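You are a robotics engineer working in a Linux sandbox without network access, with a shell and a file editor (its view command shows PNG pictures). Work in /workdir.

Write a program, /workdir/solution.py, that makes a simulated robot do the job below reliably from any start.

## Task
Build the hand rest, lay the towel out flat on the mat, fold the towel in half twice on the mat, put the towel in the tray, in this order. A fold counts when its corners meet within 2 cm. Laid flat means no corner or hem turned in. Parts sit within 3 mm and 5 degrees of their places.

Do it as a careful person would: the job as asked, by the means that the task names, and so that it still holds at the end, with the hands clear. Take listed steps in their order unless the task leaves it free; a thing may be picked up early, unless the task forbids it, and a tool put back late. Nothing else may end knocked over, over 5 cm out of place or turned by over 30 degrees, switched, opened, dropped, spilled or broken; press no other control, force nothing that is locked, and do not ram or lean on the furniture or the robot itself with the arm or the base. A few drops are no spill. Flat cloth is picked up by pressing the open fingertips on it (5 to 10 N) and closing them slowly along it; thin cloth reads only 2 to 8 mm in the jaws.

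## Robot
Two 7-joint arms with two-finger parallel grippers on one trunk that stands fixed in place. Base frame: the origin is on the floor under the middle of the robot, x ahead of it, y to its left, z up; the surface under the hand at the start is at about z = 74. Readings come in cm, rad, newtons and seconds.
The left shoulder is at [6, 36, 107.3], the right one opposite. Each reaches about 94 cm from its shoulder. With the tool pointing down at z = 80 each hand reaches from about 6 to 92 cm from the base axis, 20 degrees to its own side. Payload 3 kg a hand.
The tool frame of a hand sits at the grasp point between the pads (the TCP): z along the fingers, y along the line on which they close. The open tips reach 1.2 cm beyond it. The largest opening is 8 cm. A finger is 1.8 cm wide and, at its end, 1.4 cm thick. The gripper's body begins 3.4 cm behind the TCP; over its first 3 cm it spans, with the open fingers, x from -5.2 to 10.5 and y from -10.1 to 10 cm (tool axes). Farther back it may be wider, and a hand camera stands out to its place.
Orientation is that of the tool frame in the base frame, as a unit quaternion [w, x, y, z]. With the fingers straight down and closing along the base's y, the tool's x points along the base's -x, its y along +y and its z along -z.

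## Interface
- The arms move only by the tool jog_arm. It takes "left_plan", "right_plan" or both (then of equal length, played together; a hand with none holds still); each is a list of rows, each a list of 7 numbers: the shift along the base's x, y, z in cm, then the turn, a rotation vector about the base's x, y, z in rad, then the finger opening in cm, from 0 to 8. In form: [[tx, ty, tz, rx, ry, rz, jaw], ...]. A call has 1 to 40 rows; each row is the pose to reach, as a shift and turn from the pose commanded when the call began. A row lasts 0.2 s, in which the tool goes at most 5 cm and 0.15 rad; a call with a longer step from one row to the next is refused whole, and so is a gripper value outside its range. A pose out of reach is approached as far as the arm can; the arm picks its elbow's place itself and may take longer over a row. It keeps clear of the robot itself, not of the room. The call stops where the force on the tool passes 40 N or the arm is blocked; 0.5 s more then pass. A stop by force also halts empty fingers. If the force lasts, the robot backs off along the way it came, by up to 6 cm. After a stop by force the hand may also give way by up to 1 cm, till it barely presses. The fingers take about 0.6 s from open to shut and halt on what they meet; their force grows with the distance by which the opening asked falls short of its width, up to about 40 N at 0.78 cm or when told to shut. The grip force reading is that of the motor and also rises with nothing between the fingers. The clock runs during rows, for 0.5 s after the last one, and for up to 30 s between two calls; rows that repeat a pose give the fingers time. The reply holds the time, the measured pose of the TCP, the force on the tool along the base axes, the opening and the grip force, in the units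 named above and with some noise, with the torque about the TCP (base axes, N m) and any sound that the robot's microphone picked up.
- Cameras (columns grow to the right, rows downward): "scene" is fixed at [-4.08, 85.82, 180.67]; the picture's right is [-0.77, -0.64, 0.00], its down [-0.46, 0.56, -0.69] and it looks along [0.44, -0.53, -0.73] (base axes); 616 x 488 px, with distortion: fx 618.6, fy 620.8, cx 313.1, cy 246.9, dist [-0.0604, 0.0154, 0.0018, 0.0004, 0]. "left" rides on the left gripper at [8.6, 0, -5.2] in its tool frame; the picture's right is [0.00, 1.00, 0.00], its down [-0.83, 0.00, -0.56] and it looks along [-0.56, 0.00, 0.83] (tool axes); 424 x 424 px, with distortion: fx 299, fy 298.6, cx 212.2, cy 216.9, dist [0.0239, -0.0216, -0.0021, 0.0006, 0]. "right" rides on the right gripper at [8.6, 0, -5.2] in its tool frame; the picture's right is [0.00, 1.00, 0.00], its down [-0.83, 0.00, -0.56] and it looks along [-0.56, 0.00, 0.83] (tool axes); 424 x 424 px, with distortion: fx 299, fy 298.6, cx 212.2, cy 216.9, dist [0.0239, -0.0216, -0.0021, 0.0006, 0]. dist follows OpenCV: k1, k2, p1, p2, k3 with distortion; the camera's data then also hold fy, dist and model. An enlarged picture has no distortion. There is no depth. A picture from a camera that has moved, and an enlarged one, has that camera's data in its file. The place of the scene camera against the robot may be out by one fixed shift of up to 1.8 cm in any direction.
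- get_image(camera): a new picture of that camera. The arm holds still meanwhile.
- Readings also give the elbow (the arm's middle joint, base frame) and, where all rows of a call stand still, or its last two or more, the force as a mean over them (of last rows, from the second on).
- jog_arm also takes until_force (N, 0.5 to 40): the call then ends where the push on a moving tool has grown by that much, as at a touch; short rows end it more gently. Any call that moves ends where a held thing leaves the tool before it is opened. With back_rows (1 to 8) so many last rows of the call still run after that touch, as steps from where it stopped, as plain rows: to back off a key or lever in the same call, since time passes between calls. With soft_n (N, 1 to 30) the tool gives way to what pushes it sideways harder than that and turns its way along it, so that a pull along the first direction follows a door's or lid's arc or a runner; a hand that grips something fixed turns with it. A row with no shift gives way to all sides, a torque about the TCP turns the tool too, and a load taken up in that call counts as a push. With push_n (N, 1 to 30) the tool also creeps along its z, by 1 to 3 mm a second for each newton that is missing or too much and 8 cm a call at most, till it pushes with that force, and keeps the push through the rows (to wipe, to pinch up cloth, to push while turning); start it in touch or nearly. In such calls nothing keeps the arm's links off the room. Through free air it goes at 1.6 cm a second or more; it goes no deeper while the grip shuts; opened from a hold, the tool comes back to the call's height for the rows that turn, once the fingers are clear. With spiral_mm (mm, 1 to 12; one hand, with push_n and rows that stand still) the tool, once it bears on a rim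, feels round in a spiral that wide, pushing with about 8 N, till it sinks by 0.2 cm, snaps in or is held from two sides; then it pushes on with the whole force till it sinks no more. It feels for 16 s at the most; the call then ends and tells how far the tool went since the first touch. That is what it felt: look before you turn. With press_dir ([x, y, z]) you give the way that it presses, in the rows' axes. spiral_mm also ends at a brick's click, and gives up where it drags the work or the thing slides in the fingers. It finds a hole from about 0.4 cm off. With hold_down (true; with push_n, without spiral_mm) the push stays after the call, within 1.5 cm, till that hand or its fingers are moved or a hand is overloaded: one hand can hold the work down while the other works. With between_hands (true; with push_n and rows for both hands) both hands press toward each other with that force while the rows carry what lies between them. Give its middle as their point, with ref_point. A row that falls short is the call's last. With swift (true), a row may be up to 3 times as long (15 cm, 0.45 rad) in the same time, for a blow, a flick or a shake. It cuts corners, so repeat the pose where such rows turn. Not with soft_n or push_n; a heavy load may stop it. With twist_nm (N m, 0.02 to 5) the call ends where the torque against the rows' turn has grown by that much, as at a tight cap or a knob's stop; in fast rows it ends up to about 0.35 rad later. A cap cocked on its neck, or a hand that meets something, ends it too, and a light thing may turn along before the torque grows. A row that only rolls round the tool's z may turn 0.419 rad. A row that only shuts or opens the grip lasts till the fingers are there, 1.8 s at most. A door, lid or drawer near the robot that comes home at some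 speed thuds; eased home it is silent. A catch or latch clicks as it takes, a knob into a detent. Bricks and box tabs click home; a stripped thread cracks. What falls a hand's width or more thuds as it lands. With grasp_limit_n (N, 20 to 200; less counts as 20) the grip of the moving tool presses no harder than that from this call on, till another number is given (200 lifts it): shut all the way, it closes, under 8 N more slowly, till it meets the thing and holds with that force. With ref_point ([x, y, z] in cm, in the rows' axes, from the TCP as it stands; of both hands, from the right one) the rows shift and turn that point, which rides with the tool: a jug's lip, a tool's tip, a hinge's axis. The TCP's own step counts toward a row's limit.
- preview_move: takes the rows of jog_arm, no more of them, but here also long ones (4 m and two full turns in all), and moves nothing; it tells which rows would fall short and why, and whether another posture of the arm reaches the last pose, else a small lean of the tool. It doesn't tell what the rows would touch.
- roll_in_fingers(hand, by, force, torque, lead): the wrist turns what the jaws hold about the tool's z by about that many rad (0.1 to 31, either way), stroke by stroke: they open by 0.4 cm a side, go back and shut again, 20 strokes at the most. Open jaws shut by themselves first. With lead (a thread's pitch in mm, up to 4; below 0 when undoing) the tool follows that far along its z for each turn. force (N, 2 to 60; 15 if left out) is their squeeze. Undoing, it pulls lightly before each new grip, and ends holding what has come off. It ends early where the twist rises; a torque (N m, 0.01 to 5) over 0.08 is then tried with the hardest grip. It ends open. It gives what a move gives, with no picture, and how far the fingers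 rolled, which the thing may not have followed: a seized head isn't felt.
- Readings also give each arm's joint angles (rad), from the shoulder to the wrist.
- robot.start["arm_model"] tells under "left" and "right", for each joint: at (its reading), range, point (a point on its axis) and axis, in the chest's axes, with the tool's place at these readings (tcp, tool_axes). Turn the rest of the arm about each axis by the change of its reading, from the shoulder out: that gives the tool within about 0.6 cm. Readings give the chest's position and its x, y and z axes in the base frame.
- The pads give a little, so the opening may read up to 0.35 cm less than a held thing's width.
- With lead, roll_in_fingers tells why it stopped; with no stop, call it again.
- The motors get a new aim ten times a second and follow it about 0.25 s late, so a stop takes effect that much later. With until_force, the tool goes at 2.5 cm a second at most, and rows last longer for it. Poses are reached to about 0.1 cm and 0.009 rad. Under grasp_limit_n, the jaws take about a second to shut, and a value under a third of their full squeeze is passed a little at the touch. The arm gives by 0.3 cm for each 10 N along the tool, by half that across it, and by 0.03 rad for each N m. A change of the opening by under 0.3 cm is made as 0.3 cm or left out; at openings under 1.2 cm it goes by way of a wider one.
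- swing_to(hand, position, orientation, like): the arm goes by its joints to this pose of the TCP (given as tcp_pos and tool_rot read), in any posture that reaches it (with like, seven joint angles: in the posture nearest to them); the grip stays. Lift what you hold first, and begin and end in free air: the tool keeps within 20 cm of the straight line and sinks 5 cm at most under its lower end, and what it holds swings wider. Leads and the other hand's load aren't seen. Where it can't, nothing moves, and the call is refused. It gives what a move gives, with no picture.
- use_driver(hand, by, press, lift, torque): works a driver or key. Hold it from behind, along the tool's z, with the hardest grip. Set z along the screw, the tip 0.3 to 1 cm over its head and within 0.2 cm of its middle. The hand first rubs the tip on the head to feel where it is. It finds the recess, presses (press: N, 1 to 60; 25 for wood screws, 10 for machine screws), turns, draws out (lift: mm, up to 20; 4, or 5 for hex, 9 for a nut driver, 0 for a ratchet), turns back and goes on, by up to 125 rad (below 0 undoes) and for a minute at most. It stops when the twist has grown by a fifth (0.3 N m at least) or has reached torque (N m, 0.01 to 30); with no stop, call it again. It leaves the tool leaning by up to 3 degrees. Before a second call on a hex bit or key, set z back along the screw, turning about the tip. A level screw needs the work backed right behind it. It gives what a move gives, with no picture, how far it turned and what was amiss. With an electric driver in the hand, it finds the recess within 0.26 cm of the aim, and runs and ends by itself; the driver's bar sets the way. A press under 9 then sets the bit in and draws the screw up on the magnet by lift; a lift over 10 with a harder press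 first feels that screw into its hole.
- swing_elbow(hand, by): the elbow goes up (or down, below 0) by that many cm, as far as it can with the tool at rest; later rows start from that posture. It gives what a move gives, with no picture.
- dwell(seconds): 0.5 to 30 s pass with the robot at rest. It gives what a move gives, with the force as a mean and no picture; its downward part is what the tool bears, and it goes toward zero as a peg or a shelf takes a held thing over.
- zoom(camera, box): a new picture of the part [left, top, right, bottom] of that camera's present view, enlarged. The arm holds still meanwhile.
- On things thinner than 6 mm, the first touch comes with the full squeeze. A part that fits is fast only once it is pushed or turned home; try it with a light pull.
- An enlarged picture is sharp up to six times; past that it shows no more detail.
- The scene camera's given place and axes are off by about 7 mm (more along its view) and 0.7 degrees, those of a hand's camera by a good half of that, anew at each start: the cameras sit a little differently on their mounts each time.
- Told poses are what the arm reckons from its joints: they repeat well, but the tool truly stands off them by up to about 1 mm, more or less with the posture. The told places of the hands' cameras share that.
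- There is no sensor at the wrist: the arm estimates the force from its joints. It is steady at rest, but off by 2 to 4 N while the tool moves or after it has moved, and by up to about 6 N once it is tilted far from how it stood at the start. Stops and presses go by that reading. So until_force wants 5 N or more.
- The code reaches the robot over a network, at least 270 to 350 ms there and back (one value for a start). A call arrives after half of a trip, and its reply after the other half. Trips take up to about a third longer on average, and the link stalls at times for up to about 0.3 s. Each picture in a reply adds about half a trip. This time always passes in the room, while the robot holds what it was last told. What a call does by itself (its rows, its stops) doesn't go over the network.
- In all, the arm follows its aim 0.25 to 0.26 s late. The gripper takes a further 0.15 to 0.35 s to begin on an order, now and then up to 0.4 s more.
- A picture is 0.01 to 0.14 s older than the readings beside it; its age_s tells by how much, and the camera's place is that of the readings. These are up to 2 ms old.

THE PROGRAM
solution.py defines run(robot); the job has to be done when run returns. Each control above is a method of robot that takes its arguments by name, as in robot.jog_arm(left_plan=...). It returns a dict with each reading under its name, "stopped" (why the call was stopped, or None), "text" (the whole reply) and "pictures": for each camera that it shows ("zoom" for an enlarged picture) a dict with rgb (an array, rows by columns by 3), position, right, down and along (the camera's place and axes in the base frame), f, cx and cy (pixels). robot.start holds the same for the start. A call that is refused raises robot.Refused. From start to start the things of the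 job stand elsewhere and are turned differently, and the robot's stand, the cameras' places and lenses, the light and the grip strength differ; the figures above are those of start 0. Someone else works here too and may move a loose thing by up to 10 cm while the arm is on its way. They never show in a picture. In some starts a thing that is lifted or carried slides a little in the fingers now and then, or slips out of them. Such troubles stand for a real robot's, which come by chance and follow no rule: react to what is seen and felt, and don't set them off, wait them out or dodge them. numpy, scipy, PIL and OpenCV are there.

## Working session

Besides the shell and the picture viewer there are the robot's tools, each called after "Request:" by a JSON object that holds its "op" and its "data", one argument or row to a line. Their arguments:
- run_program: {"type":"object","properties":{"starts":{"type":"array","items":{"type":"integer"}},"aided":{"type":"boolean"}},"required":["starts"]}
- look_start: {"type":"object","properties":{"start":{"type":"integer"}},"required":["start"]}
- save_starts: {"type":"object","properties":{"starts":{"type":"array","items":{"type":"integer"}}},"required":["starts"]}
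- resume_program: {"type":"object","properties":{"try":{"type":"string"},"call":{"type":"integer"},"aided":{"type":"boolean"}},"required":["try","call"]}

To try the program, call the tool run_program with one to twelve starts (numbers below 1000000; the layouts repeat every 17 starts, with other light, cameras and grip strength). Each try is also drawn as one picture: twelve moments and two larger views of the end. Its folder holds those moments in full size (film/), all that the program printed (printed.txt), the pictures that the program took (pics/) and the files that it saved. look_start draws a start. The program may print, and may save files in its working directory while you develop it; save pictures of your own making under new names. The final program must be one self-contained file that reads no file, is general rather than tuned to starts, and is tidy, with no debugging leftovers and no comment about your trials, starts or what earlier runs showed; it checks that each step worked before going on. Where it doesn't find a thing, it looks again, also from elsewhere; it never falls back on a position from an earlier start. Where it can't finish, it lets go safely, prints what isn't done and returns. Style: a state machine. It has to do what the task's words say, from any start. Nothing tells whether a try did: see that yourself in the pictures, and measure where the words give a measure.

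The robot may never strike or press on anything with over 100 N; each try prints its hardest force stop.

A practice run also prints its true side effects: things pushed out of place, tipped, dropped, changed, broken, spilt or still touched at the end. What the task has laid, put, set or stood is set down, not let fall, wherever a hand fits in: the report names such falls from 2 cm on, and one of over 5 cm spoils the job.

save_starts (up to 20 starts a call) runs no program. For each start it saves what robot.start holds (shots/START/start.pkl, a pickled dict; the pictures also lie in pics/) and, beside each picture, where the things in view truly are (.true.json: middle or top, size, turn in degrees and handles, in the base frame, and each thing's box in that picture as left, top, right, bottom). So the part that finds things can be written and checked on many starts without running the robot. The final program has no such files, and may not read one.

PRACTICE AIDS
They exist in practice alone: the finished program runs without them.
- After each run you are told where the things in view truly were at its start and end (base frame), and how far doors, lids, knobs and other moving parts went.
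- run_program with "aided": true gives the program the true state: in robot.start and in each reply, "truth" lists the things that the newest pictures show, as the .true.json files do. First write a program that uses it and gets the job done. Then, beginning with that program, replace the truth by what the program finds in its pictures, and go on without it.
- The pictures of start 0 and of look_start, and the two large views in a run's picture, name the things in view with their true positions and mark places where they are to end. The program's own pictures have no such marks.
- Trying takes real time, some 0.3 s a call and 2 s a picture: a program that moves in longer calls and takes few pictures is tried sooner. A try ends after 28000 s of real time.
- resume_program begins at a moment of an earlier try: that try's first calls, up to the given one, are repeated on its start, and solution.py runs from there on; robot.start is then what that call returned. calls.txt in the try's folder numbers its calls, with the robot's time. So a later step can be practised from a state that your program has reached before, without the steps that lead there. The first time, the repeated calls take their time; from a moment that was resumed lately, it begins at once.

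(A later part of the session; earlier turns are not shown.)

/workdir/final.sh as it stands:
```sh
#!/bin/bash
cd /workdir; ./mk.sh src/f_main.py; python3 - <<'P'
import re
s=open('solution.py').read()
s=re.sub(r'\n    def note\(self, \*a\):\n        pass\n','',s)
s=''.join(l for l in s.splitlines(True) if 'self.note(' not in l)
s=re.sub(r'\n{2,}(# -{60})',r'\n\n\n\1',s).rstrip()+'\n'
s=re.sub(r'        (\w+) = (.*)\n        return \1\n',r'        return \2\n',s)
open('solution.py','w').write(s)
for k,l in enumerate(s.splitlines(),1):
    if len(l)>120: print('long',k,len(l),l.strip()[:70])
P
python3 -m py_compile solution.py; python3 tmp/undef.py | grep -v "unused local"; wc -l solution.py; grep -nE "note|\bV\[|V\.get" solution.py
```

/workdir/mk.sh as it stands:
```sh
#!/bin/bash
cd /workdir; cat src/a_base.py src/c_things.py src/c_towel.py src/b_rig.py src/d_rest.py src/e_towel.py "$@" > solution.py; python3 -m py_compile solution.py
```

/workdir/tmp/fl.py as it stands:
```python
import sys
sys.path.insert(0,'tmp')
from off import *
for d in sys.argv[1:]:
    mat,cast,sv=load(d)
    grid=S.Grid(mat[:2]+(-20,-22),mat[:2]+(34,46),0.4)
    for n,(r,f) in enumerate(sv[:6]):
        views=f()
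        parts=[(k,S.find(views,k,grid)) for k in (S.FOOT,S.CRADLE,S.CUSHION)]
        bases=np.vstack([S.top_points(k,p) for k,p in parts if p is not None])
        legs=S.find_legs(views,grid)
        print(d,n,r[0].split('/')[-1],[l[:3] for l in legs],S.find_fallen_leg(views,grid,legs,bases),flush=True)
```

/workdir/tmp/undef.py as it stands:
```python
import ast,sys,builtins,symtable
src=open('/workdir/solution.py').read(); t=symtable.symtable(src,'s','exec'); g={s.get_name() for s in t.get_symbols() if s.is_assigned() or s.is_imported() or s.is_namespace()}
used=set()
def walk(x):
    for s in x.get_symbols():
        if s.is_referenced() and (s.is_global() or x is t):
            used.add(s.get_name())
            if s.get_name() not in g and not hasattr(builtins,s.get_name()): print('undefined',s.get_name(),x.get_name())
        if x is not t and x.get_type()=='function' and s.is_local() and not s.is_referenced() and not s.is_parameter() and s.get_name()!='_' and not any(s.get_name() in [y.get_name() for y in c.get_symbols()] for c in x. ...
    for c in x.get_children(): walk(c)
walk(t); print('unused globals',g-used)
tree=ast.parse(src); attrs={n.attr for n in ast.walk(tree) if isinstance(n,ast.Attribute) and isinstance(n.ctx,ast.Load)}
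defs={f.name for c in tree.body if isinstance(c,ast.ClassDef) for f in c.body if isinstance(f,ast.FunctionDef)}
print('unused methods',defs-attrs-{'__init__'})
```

View /workdir/tmp/a.png

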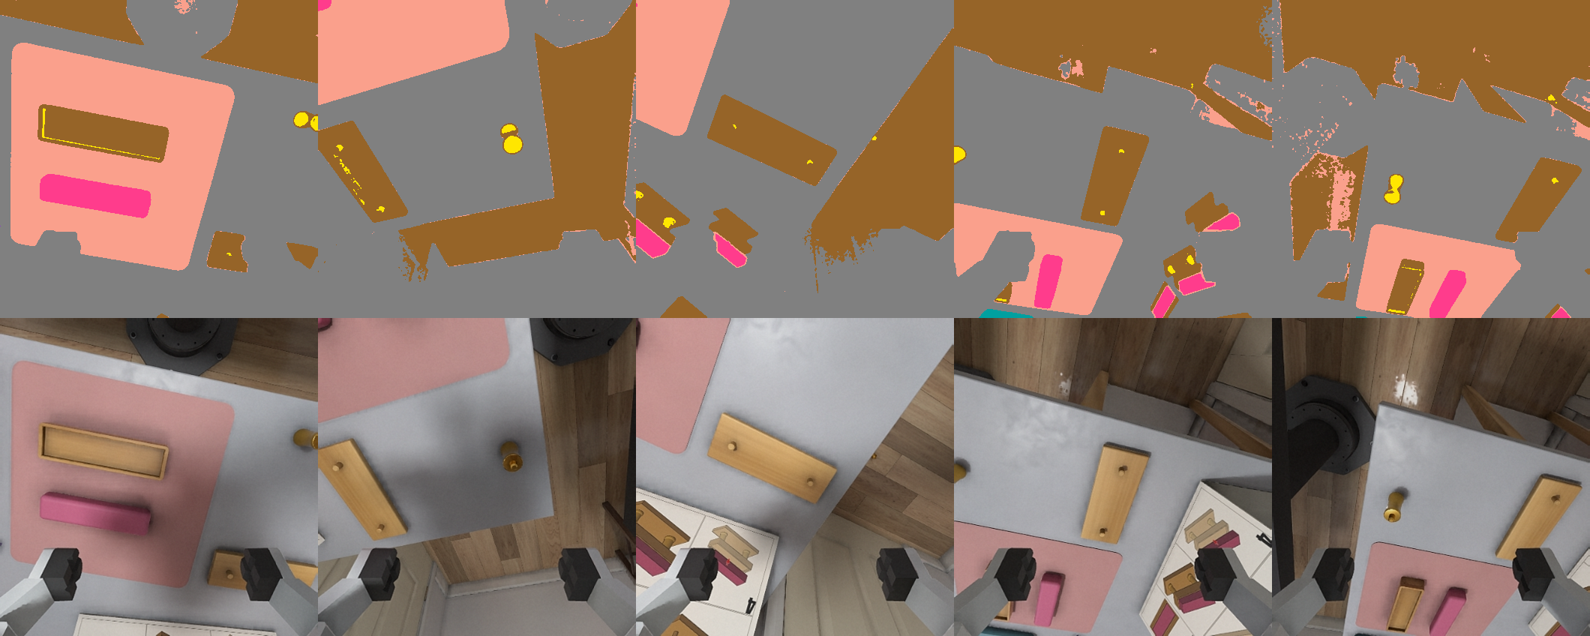

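```bash
cd /workdir; grep -n -E "fallen|found leg|SETBACK|set_leg|raise_leg|stage|grip |touch|survey" runs/027_start7/log.txt | cut -c1-170 | head -60; head -30 runs/027_start7/printed.txt | cut -c1-200
```

```text
2:survey 14 19.1
6:  24 found leg [72.52 13.1  74.02  0.    0.  ]  err [0.02 0.1  0.02] 0.0 tilt 0
7:  24 found leg [38.28 21.7  74.03  0.    0.  ]  err [0.08 0.   0.03] 0.0 tilt 0
8:stage 24 36.5
11:  33 grip cushion [0. 0. 0.] 4.34 
12:survey 37 68.4
16:  48 found leg [72.49 13.11 74.    0.    0.  ]  err [-0.01  0.11  0.  ] 0.0 tilt 0
17:  48 found leg [38.26 21.74 74.02  0.    0.  ]  err [0.06 0.04 0.02] 0.0 tilt 0
18:stage 48 86.5
21:  57 grip cradle [0. 0. 0.] 5.6 
22:survey 61 119.0
26:  72 found leg [72.53 13.14 74.03  0.    0.  ]  err [0.03 0.14 0.03] 0.0 tilt 0
27:  72 found leg [38.3  21.73 74.04  0.    0.  ]  err [0.1  0.03 0.04] 0.0 tilt 0
28:set_leg 72 137.2
32:  85 grip leg [0. 0. 0.] 2.5 
34:SETBACK 86 stopped in row 9 (left hand): the held thing left the tool; the commanded pose is now the measured one
36:survey 89 173.1
40:  99 found leg [72.03 20.12 74.04  0.    0.  ]  err [0.03 0.02 0.04] 0.0 tilt 0
41:  99 found leg [38.28 21.69 74.01  0.    0.  ]  err [ 0.08 -0.01  0.01] 0.0 tilt 0
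42:set_leg 99 191.1
46:  110 grip leg [0. 0. 0.] 2.5 
48:SETBACK 111 stopped in row 11 (left hand): the held thing left the tool; the commanded pose is now the measured one
50:survey 114 224.1
54:  124 found leg [38.23 21.66 74.04  0.    0.  ]  err [ 0.03 -0.04  0.04] 0.0 tilt 0
55:set_leg 124 240.4
59:  135 grip leg [0. 0. 0.] 2.5 
60:  138 touch  [ 0.01 -0.04  1.41  0.  ] True 
63:survey 141 277.7
67:  152 found leg [64.83 30.25 75.38  0.    0.  ]  err [ 0.03  0.05 -0.02] 0.0 tilt 0
68:  152 found fallen leg [66.28 31.62 75.79  0.73 -0.11]  err [1.48 1.42 0.39] -51.1 tilt 0
69:raise_leg 152 294.7
70:  158 measure fallen leg [65.4  30.66 73.98  3.8   0.6 ] 0.42 err [ 0.6   0.46 -1.42] -55.3 tilt 0
71:  163 again fallen leg [65.43 30.54 73.98  3.64  0.6 ] 0.63 err [ 0.63  0.34 -1.42] -64.3 tilt 0
72:SETBACK 164 the fingers met something on the way to the fallen leg
74:survey 167 328.4
78:  177 found leg [64.94 30.24 75.36  0.    0.  ]  err [ 0.04 -0.06 -0.04] 0.0 tilt 0
79:  177 found fallen leg [66.42 31.75 74.96  3.91 -0.14]  err [ 1.52  1.45 -0.44] -48.7 tilt 0
80:raise_leg 177 344.6
81:  183 measure fallen leg [65.93 31.07 73.87  6.95 -0.57] 0.34 err [ 1.03  0.77 -1.53] -54.8 tilt 0
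82:SETBACK 183 the fallen leg is not where it was
84:survey 186 371.8
88:  196 found leg [64.95 30.25 75.38  0.    0.  ]  err [ 0.05 -0.05 -0.02] 0.0 tilt 0
89:  196 found fallen leg [66.42 31.78 75.08  3.93 -0.08]  err [ 1.52  1.48 -0.32] -47.6 tilt 0
90:raise_leg 196 389.2
91:  202 measure fallen leg [66.21 31.99 76.44  4.08 -0.88] 0.42 err [1.31 1.69 1.04] -39.1 tilt 0
92:  207 again fallen leg [66.19 33.11 76.44  3.   -0.88] 0.29 err [1.29 2.81 1.04] 78.6 tilt 0
93:  209 grip fallen leg [0. 0. 0.] 0.0 
94:SETBACK 210 the fallen leg is not between the fingers
106:SETBACK 235 stopped in row 16 (right hand): the held thing left the tool; the commanded pose is now the measured one
172:SETBACK 374 the pinch did not take the cloth
{'edge': 3}
SETBACK 86 stopped in row 9 (left hand): the held thing left 
SETBACK 111 stopped in row 11 (left hand): the held thing left
SETBACK 164 the fingers met something on the way to the fallen
SETBACK 183 the fallen leg is not where it was
SETBACK 210 the fallen leg is not between the fingers
end UNFINISHED 213 430 268 
SETBACK 235 stopped in row 16 (right hand): the held thing lef
SETBACK 374 the pinch did not take the cloth
end UNFINISHED 381 858 860 be lo li tr re lo li tr re lt tp lo lo tp lo lo tp lo lo tp lo lo li tr re re
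```

```bash
cd /workdir; ./final.sh; cp solution.py final_v3.py; python3 tmp/fl.py 044_start4 | tail -2
```

```text
unused globals {'run'}
unused methods set()
1761 solution.py
044_start4 4 143_left.png [array([36.93, 38.84, 74.08])] [56.46 49.89 74.02 -2.59  0.01]
044_start4 5 177_left.png [array([74.13, 39.01, 75.56])] [56.47 49.88 74.04 -2.59  0.02]
```

Request:
{"op": "run_program", "data": {
  "starts": [124,125,126,127,128,129,130,131,132,133,134,135]
}}

```text
start 124: the program ran to its end; ended at 1363 s after 579 calls; force stops 0; side effects: none; picture: runs/052_start124/film.png
truly, at the start (base frame, cm): hand rest foot middle [64.3, 38.1, 75.4], turned 89.0 degrees; hand rest leg middle [40.8, 46.3, 77.1], turned -41.0 degrees; hand rest leg middle [34.9, 48.2, 77.1], turned 3.0 degrees; hand rest cradle middle [44.1, 31.7, 75.4], turned 111.0 degrees; hand rest cushion middle [55.1, 40.6, 75.5], turned -87.0 degrees; towel middle [74.0, -23.3, 75.8], its own corners [[65.6, -32.3, 77.4], [71.8, -21.5, 74.2], [67.5, -9.2, 74.6], [88.3, -25.0, 74.6]], 40% lying open; hand rest leaflet middle [85.8, 17.6, 87.3], turned -87.0 degrees; tray middle [49.7, -24.4, 75.1], turned -94.0 degrees
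truly, at the end (base frame, cm): hand rest foot middle [62.4, 45.4, 75.4], turned 18.0 degrees; hand rest leg middle [56.0, 43.3, 78.5], turned -109.0 degrees; hand rest leg middle [68.9, 47.6, 78.5], turned -64.0 degrees; hand rest cradle middle [62.5, 45.4, 81.7], turned 19.0 degrees; hand rest cushion middle [62.5, 45.3, 83.7], turned -161.0 degrees; towel middle [49.3, -24.7, 75.7], its own corners [[42.9, -17.1, 75.3], [42.9, -17.2, 74.7], [42.6, -18.3, 77.1], [42.3, -17.5, 75.8]], 26% lying open; mat top [53.5, 7.4, 74.2], turned 90.0 degrees; tray top [49.7, -24.5, 74.4], turned -94.0 degrees
Looking again: the pinch did not take the edge
The job is done.

start 125: the program ran to its end; ended at 1227 s after 507 calls; force stops 1, the hardest at 40 N; side effects: none; picture: runs/052_start125/film.png
truly, at the start (base frame, cm): hand rest foot middle [61.9, 20.2, 75.4], turned -89.0 degrees; hand rest leg middle [37.6, 24.8, 77.1], turned 108.0 degrees; hand rest leg middle [40.6, 30.2, 77.1], turned 66.0 degrees; hand rest cradle middle [38.3, 9.4, 75.4], turned -86.0 degrees; hand rest cushion middle [52.6, 17.2, 75.5], turned 82.0 degrees; towel middle [72.7, -38.1, 76.0], its own corners [[64.7, -46.0, 75.2], [69.9, -35.7, 74.3], [66.3, -35.2, 74.6], [85.2, -36.6, 74.3]], 29% lying open; mat top [48.5, -12.6, 74.2], turned 90.0 degrees; tray top [47.4, -43.9, 74.4], turned -94.0 degrees; tray middle [47.4, -43.9, 75.1], turned -94.0 degrees; hand rest leaflet middle [82.2, 5.9, 87.3], turned -75.0 degrees
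truly, at the end (base frame, cm): hand rest foot middle [57.4, 25.3, 75.4], turned -161.0 degrees; hand rest leg middle [63.8, 27.5, 78.5], turned 36.0 degrees; hand rest leg middle [50.9, 23.1, 78.5], turned -19.0 degrees; hand rest cradle middle [57.4, 25.3, 81.7], turned -161.0 degrees; hand rest cushion middle [57.4, 25.3, 83.7], turned 19.0 degrees; towel middle [47.2, -43.9, 75.7], its own corners [[40.8, -36.1, 74.7], [40.7, -36.4, 75.4], [40.9, -36.1, 76.0], [40.9, -37.4, 77.1]], 25% lying open; mat top [48.5, -12.6, 74.2], turned 90.0 degrees; tray top [47.4, -43.9, 74.4], turned -94.0 degrees; tray middle [47.4, -43.9, 75.1], turned -94.0 degrees
Looking again: the pinch did not take the edge
Looking again: the pinch did not take the edge
Looking again: the pinch did not take the edge
The job is done.

start 126: the program ran to its end; ended at 994 s after 409 calls; force stops 1, the hardest at 40 N; side effects: none; picture: runs/052_start126/film.png
truly, at the start (base frame, cm): hand rest foot middle [65.0, 22.9, 75.4], turned -90.0 degrees; hand rest leg middle [38.2, 21.7, 77.1], turned 93.0 degrees; hand rest leg middle [72.5, 13.1, 77.1], turned 106.0 degrees; hand rest cradle middle [47.1, 25.0, 75.3], turned -104.0 degrees; hand rest cushion middle [56.3, 23.1, 75.5], turned 89.0 degrees; towel middle [71.0, -41.3, 76.0], its own corners [[62.2, -46.8, 74.3], [69.4, -38.7, 74.2], [68.0, -26.6, 74.4], [84.1, -46.3, 74.5]], 37% lying open; mat top [53.5, -7.6, 74.2], turned 90.0 degrees; tray middle [45.7, -39.0, 75.1], turned -92.0 degrees; hand rest leaflet middle [89.7, 11.1, 87.3], turned -85.0 degrees
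truly, at the end (base frame, cm): hand rest foot middle [62.3, 30.3, 75.4], turned -162.0 degrees; hand rest leg middle [55.9, 28.2, 78.5], turned 24.0 degrees; hand rest leg middle [68.8, 32.4, 78.5], turned 35.0 degrees; hand rest cradle middle [62.3, 30.3, 81.7], turned -161.0 degrees; hand rest cushion middle [62.2, 30.3, 83.7], turned 18.0 degrees; towel middle [45.7, -38.5, 75.6], its own corners [[39.1, -31.0, 75.2], [38.6, -31.0, 75.7], [39.0, -32.0, 76.8], [39.1, -31.3, 74.7]], 26% lying open; mat top [53.5, -7.6, 74.2], turned 90.0 degrees; tray top [45.7, -39.0, 74.4], turned -92.0 degrees; tray middle [45.7, -39.0, 75.1], turned -92.0 degrees
The job is done.

start 127: the program ran to its end; ended at 851 s after 384 calls; force stops 0; side effects: none; picture: runs/052_start127/film.png
truly, at the start (base frame, cm): hand rest foot middle [62.8, 21.6, 75.4], turned -95.0 degrees; hand rest leg middle [33.7, 13.6, 77.1], turned 62.0 degrees; hand rest leg middle [32.9, 29.4, 77.1], turned 78.0 degrees; hand rest cradle middle [40.6, 22.9, 75.3], turned -94.0 degrees; hand rest cushion middle [50.4, 21.3, 75.5], turned -99.0 degrees; towel middle [63.9, -34.4, 75.8], its own corners [[55.4, -47.8, 74.3], [61.5, -32.7, 74.2], [56.8, -19.7, 74.5], [77.2, -37.4, 74.3]], 45% lying open; mat top [48.5, -7.6, 74.2], turned 90.0 degrees; tray top [43.0, -40.1, 74.4], turned -92.0 degrees; hand rest leaflet middle [82.1, 5.1, 87.3], turned -96.0 degrees; tray middle [43.0, -40.1, 75.1], turned -92.0 degrees; light switch rocker middle [98.3, 20.0, 119.3], turned to 7.0 degrees (shut -7.0, open 7.0)
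truly, at the end (base frame, cm): hand rest foot middle [57.5, 30.3, 75.4], turned -162.0 degrees; hand rest leg middle [51.1, 28.1, 78.5], turned -2.0 degrees; hand rest leg middle [64.0, 32.5, 78.5], turned 14.0 degrees; hand rest cradle middle [57.5, 30.3, 81.7], turned -161.0 degrees; hand rest cushion middle [57.4, 30.3, 83.7], turned -161.0 degrees; towel middle [42.9, -39.6, 75.6], its own corners [[36.4, -31.8, 75.9], [35.8, -33.1, 76.9], [36.0, -32.7, 74.7], [36.1, -32.1, 75.4]], 27% lying open; mat top [48.5, -7.6, 74.2], turned 90.0 degrees; tray top [43.0, -40.1, 74.4], turned -92.0 degrees; tray middle [43.0, -40.1, 75.1], turned -92.0 degrees
truly, parts that move: light switch rocker turns from -7 (shut) to 7 (open) degrees: 7 at the start, 7 to 7 on the way, 7 at the end
Looking again: stopped in row 8 (right hand): the held thing left the tool; the commanded pose is now the measured one
The job is done.

start 128: the program ran to its end; ended at 904 s after 413 calls; force stops 3, the hardest at 40 N; side effects: none; picture: runs/052_start128/film.png
truly, at the start (base frame, cm): hand rest foot middle [67.3, 24.2, 75.4], turned -95.0 degrees; hand rest leg middle [43.4, 28.9, 77.1], turned -60.0 degrees; hand rest leg middle [34.6, 22.6, 77.1], turned 171.0 degrees; hand rest cradle middle [39.1, 13.0, 75.4], turned 165.0 degrees; hand rest cushion middle [50.5, 27.3, 75.5], turned 85.0 degrees; towel middle [67.0, -33.9, 76.1], its own corners [[57.1, -39.8, 74.8], [66.2, -31.4, 74.2], [61.2, -27.8, 76.2], [79.7, -39.6, 74.8]], 32% lying open; mat top [48.5, -7.6, 74.2], turned 90.0 degrees; tray top [41.8, -38.0, 74.4], turned -90.0 degrees; tray middle [41.8, -38.0, 75.1], turned -90.0 degrees; hand rest leaflet middle [84.3,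 12.9, 87.3], turned -86.0 degrees
truly, at the end (base frame, cm): hand rest foot middle [57.5, 30.4, 75.4], turned -163.0 degrees; hand rest leg middle [64.0, 32.4, 78.5], turned -126.0 degrees; hand rest leg middle [51.1, 28.3, 78.5], turned 104.0 degrees; hand rest cradle middle [57.5, 30.4, 81.7], turned 18.0 degrees; hand rest cushion middle [57.5, 30.3, 83.7], turned 17.0 degrees; towel middle [41.7, -38.5, 75.7], its own corners [[34.8, -31.7, 74.7], [34.6, -31.3, 75.5], [34.6, -31.1, 76.1], [34.8, -32.3, 77.4]], 26% lying open; mat top [48.5, -7.6, 74.2], turned 90.0 degrees; tray top [41.8, -38.0, 74.4], turned -90.0 degrees; tray middle [41.8, -38.0, 75.1], turned -90.0 degrees
Looking again: the pinch did not take the edge
The job is done.

start 129: the program ran to its end; ended at 937 s after 405 calls; force stops 0; side effects: none; picture: runs/052_start129/film.png
truly, at the start (base frame, cm): hand rest foot middle [67.3, 39.7, 75.4], turned -73.0 degrees; hand rest leg middle [41.8, 46.3, 77.1], turned 5.0 degrees; hand rest leg middle [38.9, 28.4, 77.1], turned -50.0 degrees; hand rest cradle middle [48.0, 38.9, 75.3], turned -91.0 degrees; hand rest cushion middle [55.8, 40.1, 75.5], turned -97.0 degrees; towel middle [74.1, -24.8, 76.0], its own corners [[63.8, -29.8, 75.4], [73.2, -22.5, 74.3], [68.9, -19.1, 74.5], [77.4, -32.3, 77.0]], 27% lying open; mat top [53.5, 7.4, 74.2], turned 90.0 degrees; tray top [48.3, -23.5, 74.4], turned -89.0 degrees; tray middle [48.3, -23.5, 75.1], turned -89.0 degrees; hand rest leaflet middle [88.2, 24.9, 87.3], turned -81.0 degrees
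truly, at the end (base frame, cm): hand rest foot middle [62.4, 45.4, 75.4], turned -162.0 degrees; hand rest leg middle [68.9, 47.5, 78.5], turned -81.0 degrees; hand rest leg middle [56.0, 43.2, 78.5], turned -136.0 degrees; hand rest cradle middle [62.4, 45.3, 81.7], turned -161.0 degrees; hand rest cushion middle [62.3, 45.3, 83.7], turned -161.0 degrees; towel middle [48.2, -23.0, 75.7], its own corners [[41.4, -15.7, 75.3], [40.7, -16.1, 75.5], [40.8, -16.7, 76.5], [41.4, -15.9, 74.7]], 26% lying open; mat top [53.5, 7.4, 74.2], turned 90.0 degrees; tray top [48.3, -23.5, 74.4], turned -89.0 degrees
truly, parts that move: light switch rocker turns from -7 (shut) to 7 (open) degrees: 7 at the start, 7 to 7 on the way, 7 at the end
The job is done.

start 130: the program ran to its end; ended at 1116 s after 485 calls; force stops 1, the hardest at 40 N; side effects: none; picture: runs/052_start130/film.png
truly, at the start (base frame, cm): hand rest foot middle [67.3, 19.7, 75.5], turned -72.0 degrees; hand rest leg middle [64.0, 37.8, 77.1], turned 37.0 degrees; hand rest leg middle [38.4, 20.8, 77.1], turned 20.0 degrees; hand rest cradle middle [46.2, 27.9, 75.3], turned -89.0 degrees; hand rest cushion middle [53.2, 28.0, 75.5], turned -88.0 degrees; towel middle [70.5, -35.3, 76.2], its own corners [[66.9, -44.3, 74.3], [71.1, -31.7, 74.3], [63.2, -32.6, 75.6], [84.1, -31.7, 74.3]], 30% lying open; mat top [53.5, -2.6, 74.2], turned 90.0 degrees; tray top [46.5, -34.5, 74.4], turned -94.0 degrees; tray middle [46.5, -34.5, 75.1], turned -94.0 degrees; hand rest leaflet middle [90.9, 15.0, 87.3], turned -87.0 degrees
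truly, at the end (base frame, cm): hand rest foot middle [62.4, 35.3, 75.4], turned -162.0 degrees; hand rest leg middle [55.9, 33.2, 78.5], turned -50.0 degrees; hand rest leg middle [68.9, 37.4, 78.5], turned -72.0 degrees; hand rest cradle middle [62.4, 35.3, 81.7], turned -162.0 degrees; hand rest cushion middle [62.5, 35.3, 83.7], turned -162.0 degrees; towel middle [46.4, -34.6, 75.7], its own corners [[39.8, -27.6, 74.7], [40.1, -27.0, 75.6], [39.9, -26.7, 76.2], [40.0, -28.0, 77.2]], 26% lying open; mat top [53.5, -2.6, 74.2], turned 90.0 degrees; tray top [46.5, -34.5, 74.4], turned -94.0 degrees; tray middle [46.5, -34.5, 75.1], turned -94.0 degrees
Looking again: the cushion has been moved
Looking again: the cushion is not to be seen
Looking again: the pinch did not take the corner
Looking again: the pinch did not take the edge
The job is done.

start 131: the program ran to its end; ended at 949 s after 421 calls; force stops 0; side effects: none; picture: runs/052_start131/film.png
truly, at the start (base frame, cm): hand rest foot middle [65.4, 28.1, 75.4], turned -69.0 degrees; hand rest leg middle [36.9, 27.8, 77.1], turned -88.0 degrees; hand rest leg middle [39.8, 37.0, 77.1], turned -105.0 degrees; hand rest cradle middle [45.8, 29.1, 75.3], turned -89.0 degrees; hand rest cushion middle [53.2, 26.1, 75.5], turned 88.0 degrees; towel middle [77.5, -33.3, 76.3], its own corners [[72.1, -42.0, 74.3], [80.5, -30.4, 74.3], [68.9, -24.7, 74.3], [90.0, -36.3, 74.3]], 31% lying open; mat top [53.5, -2.6, 74.2], turned 90.0 degrees; tray top [45.2, -33.8, 74.4], turned -92.0 degrees; tray middle [45.2, -33.8, 75.1], turned -92.0 degrees
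truly, at the end (base frame, cm): hand rest foot middle [62.2, 35.5, 75.4], turned -162.0 degrees; hand rest leg middle [68.7, 37.7, 78.5], turned -178.0 degrees; hand rest leg middle [55.8, 33.3, 78.5], turned 164.0 degrees; hand rest cradle middle [62.2, 35.6, 81.7], turned -161.0 degrees; hand rest cushion middle [62.2, 35.6, 83.7], turned 19.0 degrees; towel middle [45.3, -33.9, 75.6], its own corners [[38.7, -26.4, 75.4], [38.0, -26.7, 75.8], [38.1, -27.7, 76.4], [38.6, -26.4, 74.8]], 26% lying open; mat top [53.5, -2.6, 74.2], turned 90.0 degrees; tray top [45.2, -33.8, 74.4], turned -92.0 degrees; tray middle [45.2, -33.8, 75.1], turned -92.0 degrees
truly, parts that move: light switch rocker turns from -7 (shut) to 7 (open) degrees: 7 at the start, 7 to 7 on the way, 7 at the end
The job is done.

start 132: the program ran to its end; ended at 1334 s after 584 calls; force stops 2, the hardest at 40 N; side effects: none; picture: runs/052_start132/film.png
truly, at the start (base frame, cm): hand rest foot middle [68.5, 30.2, 75.5], turned -115.0 degrees; hand rest leg middle [38.6, 43.9, 77.1], turned -77.0 degrees; hand rest leg middle [34.6, 35.2, 77.1], turned 10.0 degrees; hand rest cradle middle [46.2, 36.9, 75.3], turned -87.0 degrees; hand rest cushion middle [55.8, 39.5, 75.5], turned -95.0 degrees; towel middle [73.1, -22.7, 76.2], its own corners [[66.7, -32.9, 74.4], [71.8, -22.6, 74.3], [66.2, -18.0, 76.2], [84.4, -28.2, 74.3]], 30% lying open; mat top [53.5, 7.4, 74.2], turned 90.0 degrees; tray top [48.6, -23.9, 74.4], turned -82.0 degrees; tray middle [48.6, -23.9, 75.1], turned -82.0 degrees; hand rest leaflet middle [89.2, 17.8, 87.3], turned -87.0 degrees
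truly, at the end (base frame, cm): hand rest foot middle [62.4, 45.1, 75.4], turned -165.0 degrees; hand rest leg middle [68.9, 46.9, 78.5], turned -131.0 degrees; hand rest leg middle [55.8, 43.4, 78.5], turned -40.0 degrees; hand rest cradle middle [62.3, 45.2, 81.7], turned -165.0 degrees; hand rest cushion middle [62.3, 45.2, 83.7], turned -165.0 degrees; towel middle [48.5, -23.8, 75.6], its own corners [[40.8, -17.4, 75.4], [41.0, -17.8, 74.8], [40.7, -18.5, 76.9], [40.4, -17.6, 76.0]], 26% lying open; mat top [53.5, 7.4, 74.2], turned 90.0 degrees; tray top [48.6, -23.9, 74.4], turned -82.0 degrees
truly, parts that move: door lever turns from 0 (shut) to 40 (open) degrees: -0 at the start, -0 to -0 on the way, -0 at the end
Looking again: stopped in row 23 (left hand): the force on the tool passed its limit at 40 N (the readings are from after the stop); the commanded pose is now the measured one
Looking again: the cradle has been moved
Looking again: the cushion does not go into its place
The job is done.

start 133: the program ran to its end; ended at 992 s after 417 calls; force stops 0; side effects: none; picture: runs/052_start133/film.png
truly, at the start (base frame, cm): hand rest foot middle [65.0, 38.8, 75.4], turned -96.0 degrees; hand rest leg middle [36.7, 30.8, 77.1], turned -120.0 degrees; hand rest leg middle [38.2, 41.3, 77.1], turned 100.0 degrees; hand rest cradle middle [45.7, 38.9, 75.3], turned -91.0 degrees; hand rest cushion middle [54.7, 38.4, 75.5], turned -83.0 degrees; towel middle [73.6, -16.5, 76.3], its own corners [[68.1, -25.5, 74.3], [74.7, -14.6, 74.3], [67.5, -2.7, 76.5], [87.3, -14.3, 74.3]], 35% lying open; mat top [53.5, 7.4, 74.2], turned 90.0 degrees; tray top [50.5, -24.0, 74.4], turned -90.0 degrees; tray middle [50.5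, -24.0, 75.1], turned -90.0 degrees
truly, at the end (base frame, cm): hand rest foot middle [62.5, 45.4, 75.4], turned -162.0 degrees; hand rest leg middle [56.1, 43.2, 78.5], turned 176.0 degrees; hand rest leg middle [69.0, 47.5, 78.5], turned 35.0 degrees; hand rest cradle middle [62.6, 45.4, 81.7], turned -161.0 degrees; hand rest cushion middle [62.6, 45.3, 83.7], turned -161.0 degrees; towel middle [50.4, -24.1, 75.7], its own corners [[43.0, -17.2, 75.9], [43.1, -18.1, 77.2], [43.3, -17.4, 74.7], [43.2, -17.1, 75.3]], 26% lying open; mat top [53.5, 7.4, 74.2], turned 90.0 degrees; tray top [50.5, -24.0, 74.4], turned -90.0 degrees
Looking again: stopped in row 4 (left hand): the held thing left the tool; the commanded pose is now the measured one
The job is done.

start 134: the program ran to its end; ended at 1003 s after 437 calls; force stops 0; side effects: none; picture: runs/052_start134/film.png
truly, at the start (base frame, cm): hand rest foot middle [67.9, 23.3, 75.4], turned 106.0 degrees; hand rest leg middle [38.9, 15.8, 77.1], turned -156.0 degrees; hand rest leg middle [36.8, 31.6, 77.1], turned 30.0 degrees; hand rest cradle middle [46.2, 23.4, 75.3], turned -90.0 degrees; hand rest cushion middle [55.6, 25.2, 75.5], turned -96.0 degrees; towel middle [76.0, -32.6, 76.0], its own corners [[67.4, -39.6, 74.7], [75.1, -30.2, 74.2], [70.7, -27.9, 76.7], [87.9, -38.5, 74.6]], 32% lying open; mat top [53.5, -7.6, 74.2], turned 90.0 degrees; tray top [48.1, -38.3, 74.4], turned -95.0 degrees; tray middle [48.1, -38.3, 75.1], turned -95.0 degrees; hand rest leaflet middle [92.1, 9.2, 87.3], turned -91.0 degrees
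truly, at the end (base frame, cm): hand rest foot middle [62.2, 30.4, 75.4], turned 18.0 degrees; hand rest leg middle [55.8, 28.2, 78.5], turned 120.0 degrees; hand rest leg middle [68.7, 32.5, 78.5], turned -57.0 degrees; hand rest cradle middle [62.1, 30.4, 81.7], turned -162.0 degrees; hand rest cushion middle [62.1, 30.4, 83.7], turned -162.0 degrees; towel middle [48.3, -37.6, 75.6], its own corners [[42.6, -29.5, 75.2], [42.1, -29.4, 75.7], [41.7, -30.6, 76.8], [42.0, -30.0, 74.7]], 26% lying open; mat top [53.5, -7.6, 74.2], turned 90.0 degrees; tray top [48.1, -38.3, 74.4], turned -95.0 degrees; tray middle [48.1, -38.3, 75.1], turned -95.0 degrees
truly, parts that move: light switch rocker turns from -7 (shut) to 7 (open) degrees: 7 at the start, 7 to 7 on the way, 7 at the end
Looking again: the pinch did not take the edge
Looking again: the pinch did not take the edge
The job is done.

start 135: the program ran to its end; ended at 893 s after 403 calls; force stops 0; side effects: none; picture: runs/052_start135/film.png
truly, at the start (base frame, cm): hand rest foot middle [64.5, 29.4, 75.4], turned -96.0 degrees; hand rest leg middle [38.1, 37.1, 77.1], turned 139.0 degrees; hand rest leg middle [37.5, 21.2, 77.1], turned -6.0 degrees; hand rest cradle middle [46.2, 27.9, 75.3], turned -89.0 degrees; hand rest cushion middle [53.8, 30.1, 75.5], turned -89.0 degrees; towel middle [72.3, -34.1, 75.9], its own corners [[63.5, -42.5, 75.8], [69.9, -32.1, 74.3], [64.6, -22.2, 75.2], [88.2, -36.8, 74.5]], 40% lying open; mat top [53.5, -2.6, 74.2], turned 90.0 degrees; tray top [46.3, -34.0, 74.4], turned -91.0 degrees; tray middle [46.3, -34.0, 75.1], turned -91.0 degrees; hand rest leaflet middle [85.2, 18.4, 87.3], turned -95.0 degrees
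truly, at the end (base frame, cm): hand rest foot middle [62.4, 35.7, 75.4], turned -162.0 degrees; hand rest leg middle [68.9, 37.8, 78.5], turned 74.0 degrees; hand rest leg middle [55.9, 33.6, 78.5], turned -71.0 degrees; hand rest cradle middle [62.4, 35.7, 81.7], turned -161.0 degrees; hand rest cushion middle [62.4, 35.8, 83.7], turned -161.0 degrees; towel middle [45.9, -33.4, 75.7], its own corners [[39.2, -26.2, 75.3], [39.1, -26.2, 74.7], [38.5, -27.3, 77.1], [38.8, -26.3, 75.7]], 26% lying open; mat top [53.5, -2.6, 74.2], turned 90.0 degrees; tray top [46.3, -34.0, 74.4], turned -91.0 degrees; tray middle [46.3, -34.0, 75.1], turned -91.0 degrees
Looking again: the cushion has been moved
The job is done.
```

```bash
cd /workdir; cmp solution.py final_v3.py && echo same
python3 - <<'E'
import numpy as np, itertools
C={124:[[42.9,-17.1,75.3],[42.9,-17.2,74.7],[42.6,-18.3,77.1],[42.3,-17.5,75.8]],
125:[[40.8,-36.1,74.7],[40.7,-36.4,75.4],[40.9,-36.1,76.0],[40.9,-37.4,77.1]],
126:[[39.1,-31.0,75.2],[38.6,-31.0,75.7],[39.0,-32.0,76.8],[39.1,-31.3,74.7]],
127:[[36.4,-31.8,75.9],[35.8,-33.1,76.9],[36.0,-32.7,74.7],[36.1,-32.1,75.4]],
128:[[34.8,-31.7,74.7],[34.6,-31.3,75.5],[34.6,-31.1,76.1],[34.8,-32.3,77.4]],
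129:[[41.4,-15.7,75.3],[40.7,-16.1,75.5],[40.8,-16.7,76.5],[41.4,-15.9,74.7]],
130:[[39.8,-27.6,74.7],[40.1,-27.0,75.6],[39.9,-26.7,76.2],[40.0,-28.0,77.2]],
131:[[38.7,-26.4,75.4],[38.0,-26.7,75.8],[38.1,-27.7,76.4],[38.6,-26.4,74.8]],
132:[[40.8,-17.4,75.4],[41.0,-17.8,74.8],[40.7,-18.5,76.9],[40.4,-17.6,76.0]],
133:[[43.0,-17.2,75.9],[43.1,-18.1,77.2],[43.3,-17.4,74.7],[43.2,-17.1,75.3]],
134:[[42.6,-29.5,75.2],[42.1,-29.4,75.7],[41.7,-30.6,76.8],[42.0,-30.0,74.7]],
135:[[39.2,-26.2,75.3],[39.1,-26.2,74.7],[38.5,-27.3,77.1],[38.8,-26.3,75.7]]}
for k,c in C.items():
    c=np.array(c); P=list(itertools.combinations(c,2))
    print(k,round(max(np.linalg.norm((a-b)[:2]) for a,b in P),2),round(max(np.linalg.norm(a-b) for a,b in P),2))
E
cat tmp/flatm.py; python3 tmp/flatm.py 052; grep -n -i -E "limit|stop" runs/052_start132/calls.txt | head; head -5 runs/052_start132/calls.txt | cut -c1-250
```

```text
same
124 1.24 2.66
125 1.3 2.73
126 1.08 2.22
127 1.43 2.24
128 1.22 2.77
129 1.17 2.06
130 1.3 2.54
131 1.43 2.12
132 1.1 2.23
133 1.0 2.6
134 1.42 2.2
135 1.3 2.71
import sys,glob,re,json,numpy as np,cv2
sys.path.insert(0,'/workdir')
import importlib.util
spec=importlib.util.spec_from_file_location('S','/workdir/final_v1.py'); S=importlib.util.module_from_spec(spec); sys.modules['S']=S; spec.loader.exec_module(S)
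from PIL import Image
tiles=[]
for d in sorted(glob.glob(f'runs/{sys.argv[1]}_start*')):
    ps=sorted(glob.glob(d+'/pics/*_right.png'),key=lambda p:int(p.split('/')[-1].split('_')[0]))
    flat=half=None
    for p in ps[::-1]:
        j=json.load(open(p[:-3]+'json')); 
        if j['position'][2]<112 or j['along'][2]>-0.9: continue
        j['rgb']=np.array(Image.open(p).convert('RGB'))
        try: v=S.View(j); o=S.Outline(v,v.on_plane([212,216],74.6),40)
        except Exception as e: continue
        if half is None and 400<o.area<520: half=p
        if o.area>800: flat=p; break
    print(d,flat.split('/')[-1],'area %.0f'%o.area,np.round(S.sides(o.quad()),1),half.split('/')[-1])
    tiles+=[Image.open(q).crop((50,40,374,364)).resize((260,260),Image.LANCZOS) for q in (flat,half)]
M=Image.new('RGB',(260*6,260*((len(tiles)+5)//6)))
for k,i in enumerate(tiles): M.paste(i,(260*(k%6),260*(k//6)))
M.save('tmp/a.png')
runs/052_start124 551_right.png area 900 [29.5 29.7 29.8 29.2] 583_right.png
runs/052_start125 476_right.png area 905 [29.7 29.6 29.7 29.4] 512_right.png
runs/052_start126 381_right.png area 885 [29.2 29.3 29.4 28.8] 409_right.png
runs/052_start127 333_right.png area 868 [29.1 28.5 29.3 29. ] 372_right.png
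runs/052_start128 352_right.png area 916 [29.6 29.9 29.7 29.7] 403_right.png
runs/052_start129 364_right.png area 905 [29.7 29.4 29.8 29.4] 393_right.png
runs/052_start130 452_right.png area 891 [29.6 29.  29.7 29.7] 488_right.png
runs/052_start131 372_right.png area 890 [29.3 29.  29.5 29.4] 412_right.png
runs/052_start132 559_right.png area 870 [28.9 29.3 29.2 29.1] 589_right.png
runs/052_start133 388_right.png area 912 [29.7 29.7 29.7 29.7] 417_right.png
runs/052_start134 392_right.png area 875 [28.1 28.6 29.2 29.4] 427_right.png
runs/052_start135 363_right.png area 902 [29.3 29.9 29.7 29.3] 394_right.png
1 0.2 s get_image
2 0.7 s get_image
3 1.1 s get_image
4 4.3 s jog_arm
5 6.4 s swing_to
```

View /workdir/tmp/a.png

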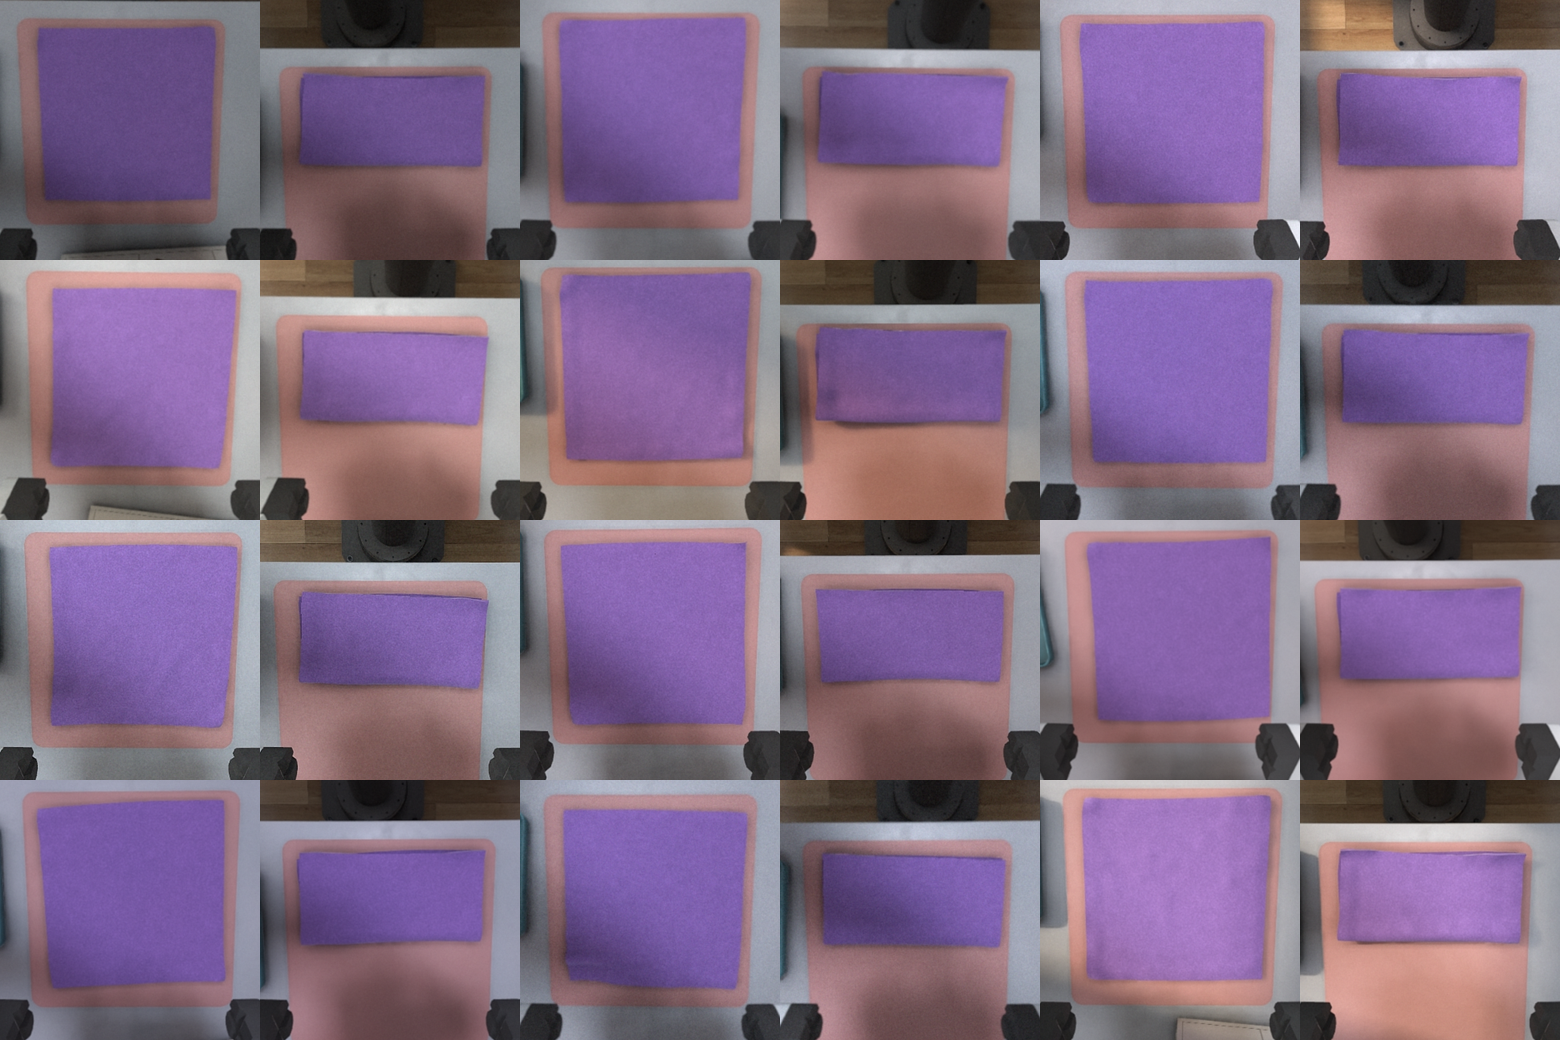

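```bash
cd /workdir; python3 - <<'E'
from PIL import Image
import glob
ps=sorted(glob.glob('runs/052_start134/pics/*.png'),key=lambda p:int(p.split('/')[-1].split('_')[0]))
print([p.split('/')[-1] for p in ps if 370<int(p.split('/')[-1].split('_')[0])<435])
im=Image.open('runs/052_start134/pics/392_right.png').convert('RGB')
M=Image.new('RGB',(1500,750))
M.paste(im.resize((750,750),Image.LANCZOS),(0,0))
M.paste(im.crop((80,240,190,350)).resize((750,750),Image.LANCZOS),(750,0))
M.save('tmp/b.png')
E
cat tmp/seq.py; ls runs/052_start132/pics | sort -n | head -70 | tr '\n' ' '; awk 'NR>=20 && NR<=130' runs/052_start132/calls.txt | tr '\n' ';' | cut -c1-2500
```

```text
['371_right.png', '392_right.png', '412_right.png', '415_zoom.png', '422_zoom.png', '425_zoom.png', '427_right.png']
import sys,glob,json
from PIL import Image,ImageDraw
d=sys.argv[1]; lo=int(sys.argv[2]); hi=int(sys.argv[3]); size=int(sys.argv[4]) if len(sys.argv)>4 else 150; minz=float(sys.argv[5]) if len(sys.argv)>5 else 108
ps=sorted([p for p in glob.glob(f'runs/{d}/pics/*.png')],key=lambda p:int(p.split('/')[-1].split('_')[0]))
T=[]
for p in ps:
    n=int(p.split('/')[-1].split('_')[0]); j=json.load(open(p[:-3]+'json'))
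    if not lo<=n<=hi or j['position'][2]<minz or 'scene' in p: continue
    i=Image.open(p).convert('RGB').resize((size,size),Image.LANCZOS).rotate(180); ImageDraw.Draw(i).text((2,2),f"{n}{p.split('_')[-1][0]}",fill=(255,255,0)); T.append(i)
c=1500//size; M=Image.new('RGB',(c*size,size*((len(T)+c-1)//c)))
for k,i in enumerate(T): M.paste(i,(size*(k%c),size*(k//c)))
M.save(sys.argv[6] if len(sys.argv)>6 else 'tmp/a.png')
000_left.json 000_left.png 000_right.json 000_right.png 000_scene.json 000_scene.png 001_left.json 001_left.png 002_right.json 002_right.png 003_scene.json 003_scene.png 008_left.json 008_left.png 010_left.json 010_left.png 013_left.json 013_left.png 015_left.json 015_left.png 018_left.json 018_left.png 020_left.json 020_left.png 023_left.json 023_left.png 025_left.json 025_left.png 028_left.json 028_left.png 030_left.json 030_left.png 033_zoom.json 033_zoom.png 039_left.json 039_left.png 057_left.json 057_left.png 060_left.json 060_left.png 062_left.json 062_left.png 065_left.json 065_left.png 067_left.json 067_left.png 070_zoom.json 070_zoom.png 076_left.json 076_left.png 091_left.json 091_left.png 093_left.json 093_left.png 095_left.json 095_left.png 098_left.json 098_left.png 100_left.json 100_left.png 103_zoom.json 103_zoom.png 105_zoom.json 105_zoom.png 107_zoom.json 107_zoom.png 111_left.json 111_left.png 126_left.json 126_left.png 20 30.5 s jog_arm;21 30.8 s get_image;22 34.6 s jog_arm;23 34.9 s get_image;24 37.6 s jog_arm;25 37.9 s get_image;26 45.7 s jog_arm;27 46.0 s zoom;28 50.2 s jog_arm;29 51.5 s jog_arm;30 52.5 s jog_arm;31 53.5 s jog_arm;32 53.8 s get_image;33 56.6 s jog_arm;34 58.3 s jog_arm;35 63.6 s jog_arm;36 64.8 s jog_arm;37 67.6 s jog_arm;38 68.8 s jog_arm;39 70.2 s jog_arm;40 72.4 s jog_arm;41 74.2 s jog_arm;42 78.3 s jog_arm;43 79.6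 s swing_to;44 83.5 s jog_arm;45 83.8 s get_image;46 87.3 s jog_arm;47 87.6 s get_image;48 90.1 s jog_arm;49 90.4 s get_image;50 94.2 s jog_arm;51 94.5 s get_image;52 96.5 s jog_arm;53 96.8 s get_image;54 103.7 s jog_arm;55 104.0 s zoom;56 107.9 s jog_arm;57 109.3 s jog_arm;58 110.3 s jog_arm;59 111.4 s jog_arm;60 111.7 s get_image;61 114.7 s jog_arm;62 116.5 s jog_arm;63 123.3 s jog_arm;64 125.2 s jog_arm;65 126.4 s jog_arm;66 127.8 s jog_arm;67 129.8 s jog_arm;68 133.9 s jog_arm;69 140.0 s swing_to;70 144.0 s jog_arm;71 144.3 s get_image;72 147.0 s jog_arm;73 147.3 s get_image;74 150.4 s jog_arm;75 150.8 s get_image;76 154.5 s jog_arm;77 154.8 s get_image;78 157.5 s jog_arm;79 157.7 s get_image;80 165.0 s jog_arm;81 165.3 s zoom;82 168.4 s jog_arm;83 168.7 s zoom;84 172.8 s jog_arm;85 173.1 s zoom;86 175.8 s jog_arm;87 176.9 s jog_arm;88 177.2 s get_image;89 180.1 s jog_arm;90 181.4 s jog_arm;91 187.5 s jog_arm;92 188.5 s jog_arm;93 189.5 s jog_arm;94 190.5 s jog_arm;95 192.3 s jog_arm;96 210.3 s jog_arm;97 212.5 s jog_arm;98 213.9 s jog_arm;99 215.5 s jog_arm;100 217.9 s jog_arm;101 218.2 s get_image;102 221.0 s jog_arm;103 221.3 s get_image;104 223.7 s jog_arm;105 223.9 s get_image;106 227.7 s jog_arm;107 228.0 s get_image;108 230.7 s jog_arm;109 231.0 s get_image;110 237.8 s jog_arm;111 238.1 s zoom;112 241.4 s jog_arm;113 241.7 s zoom;114 247.1 s jog_arm;115 247.4 s zoom;116 250.2 s jog_arm;117 252.2 s jog_arm;118 253.2 s jog_arm;119 254.2 s jog_arm;120 254.5 s get_image;121 257.2 s jog_arm;122 258.7 s jog_arm;123 264.5 s jog_arm;124 265.5 s jog_arm;125 266.5 s jog_arm;126 267.5 s jog_arm;127 269.8 s jog_arm;128 271.0 s jog_arm;129 272.4 s jog_arm;130 274.0 s jog_arm;
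```

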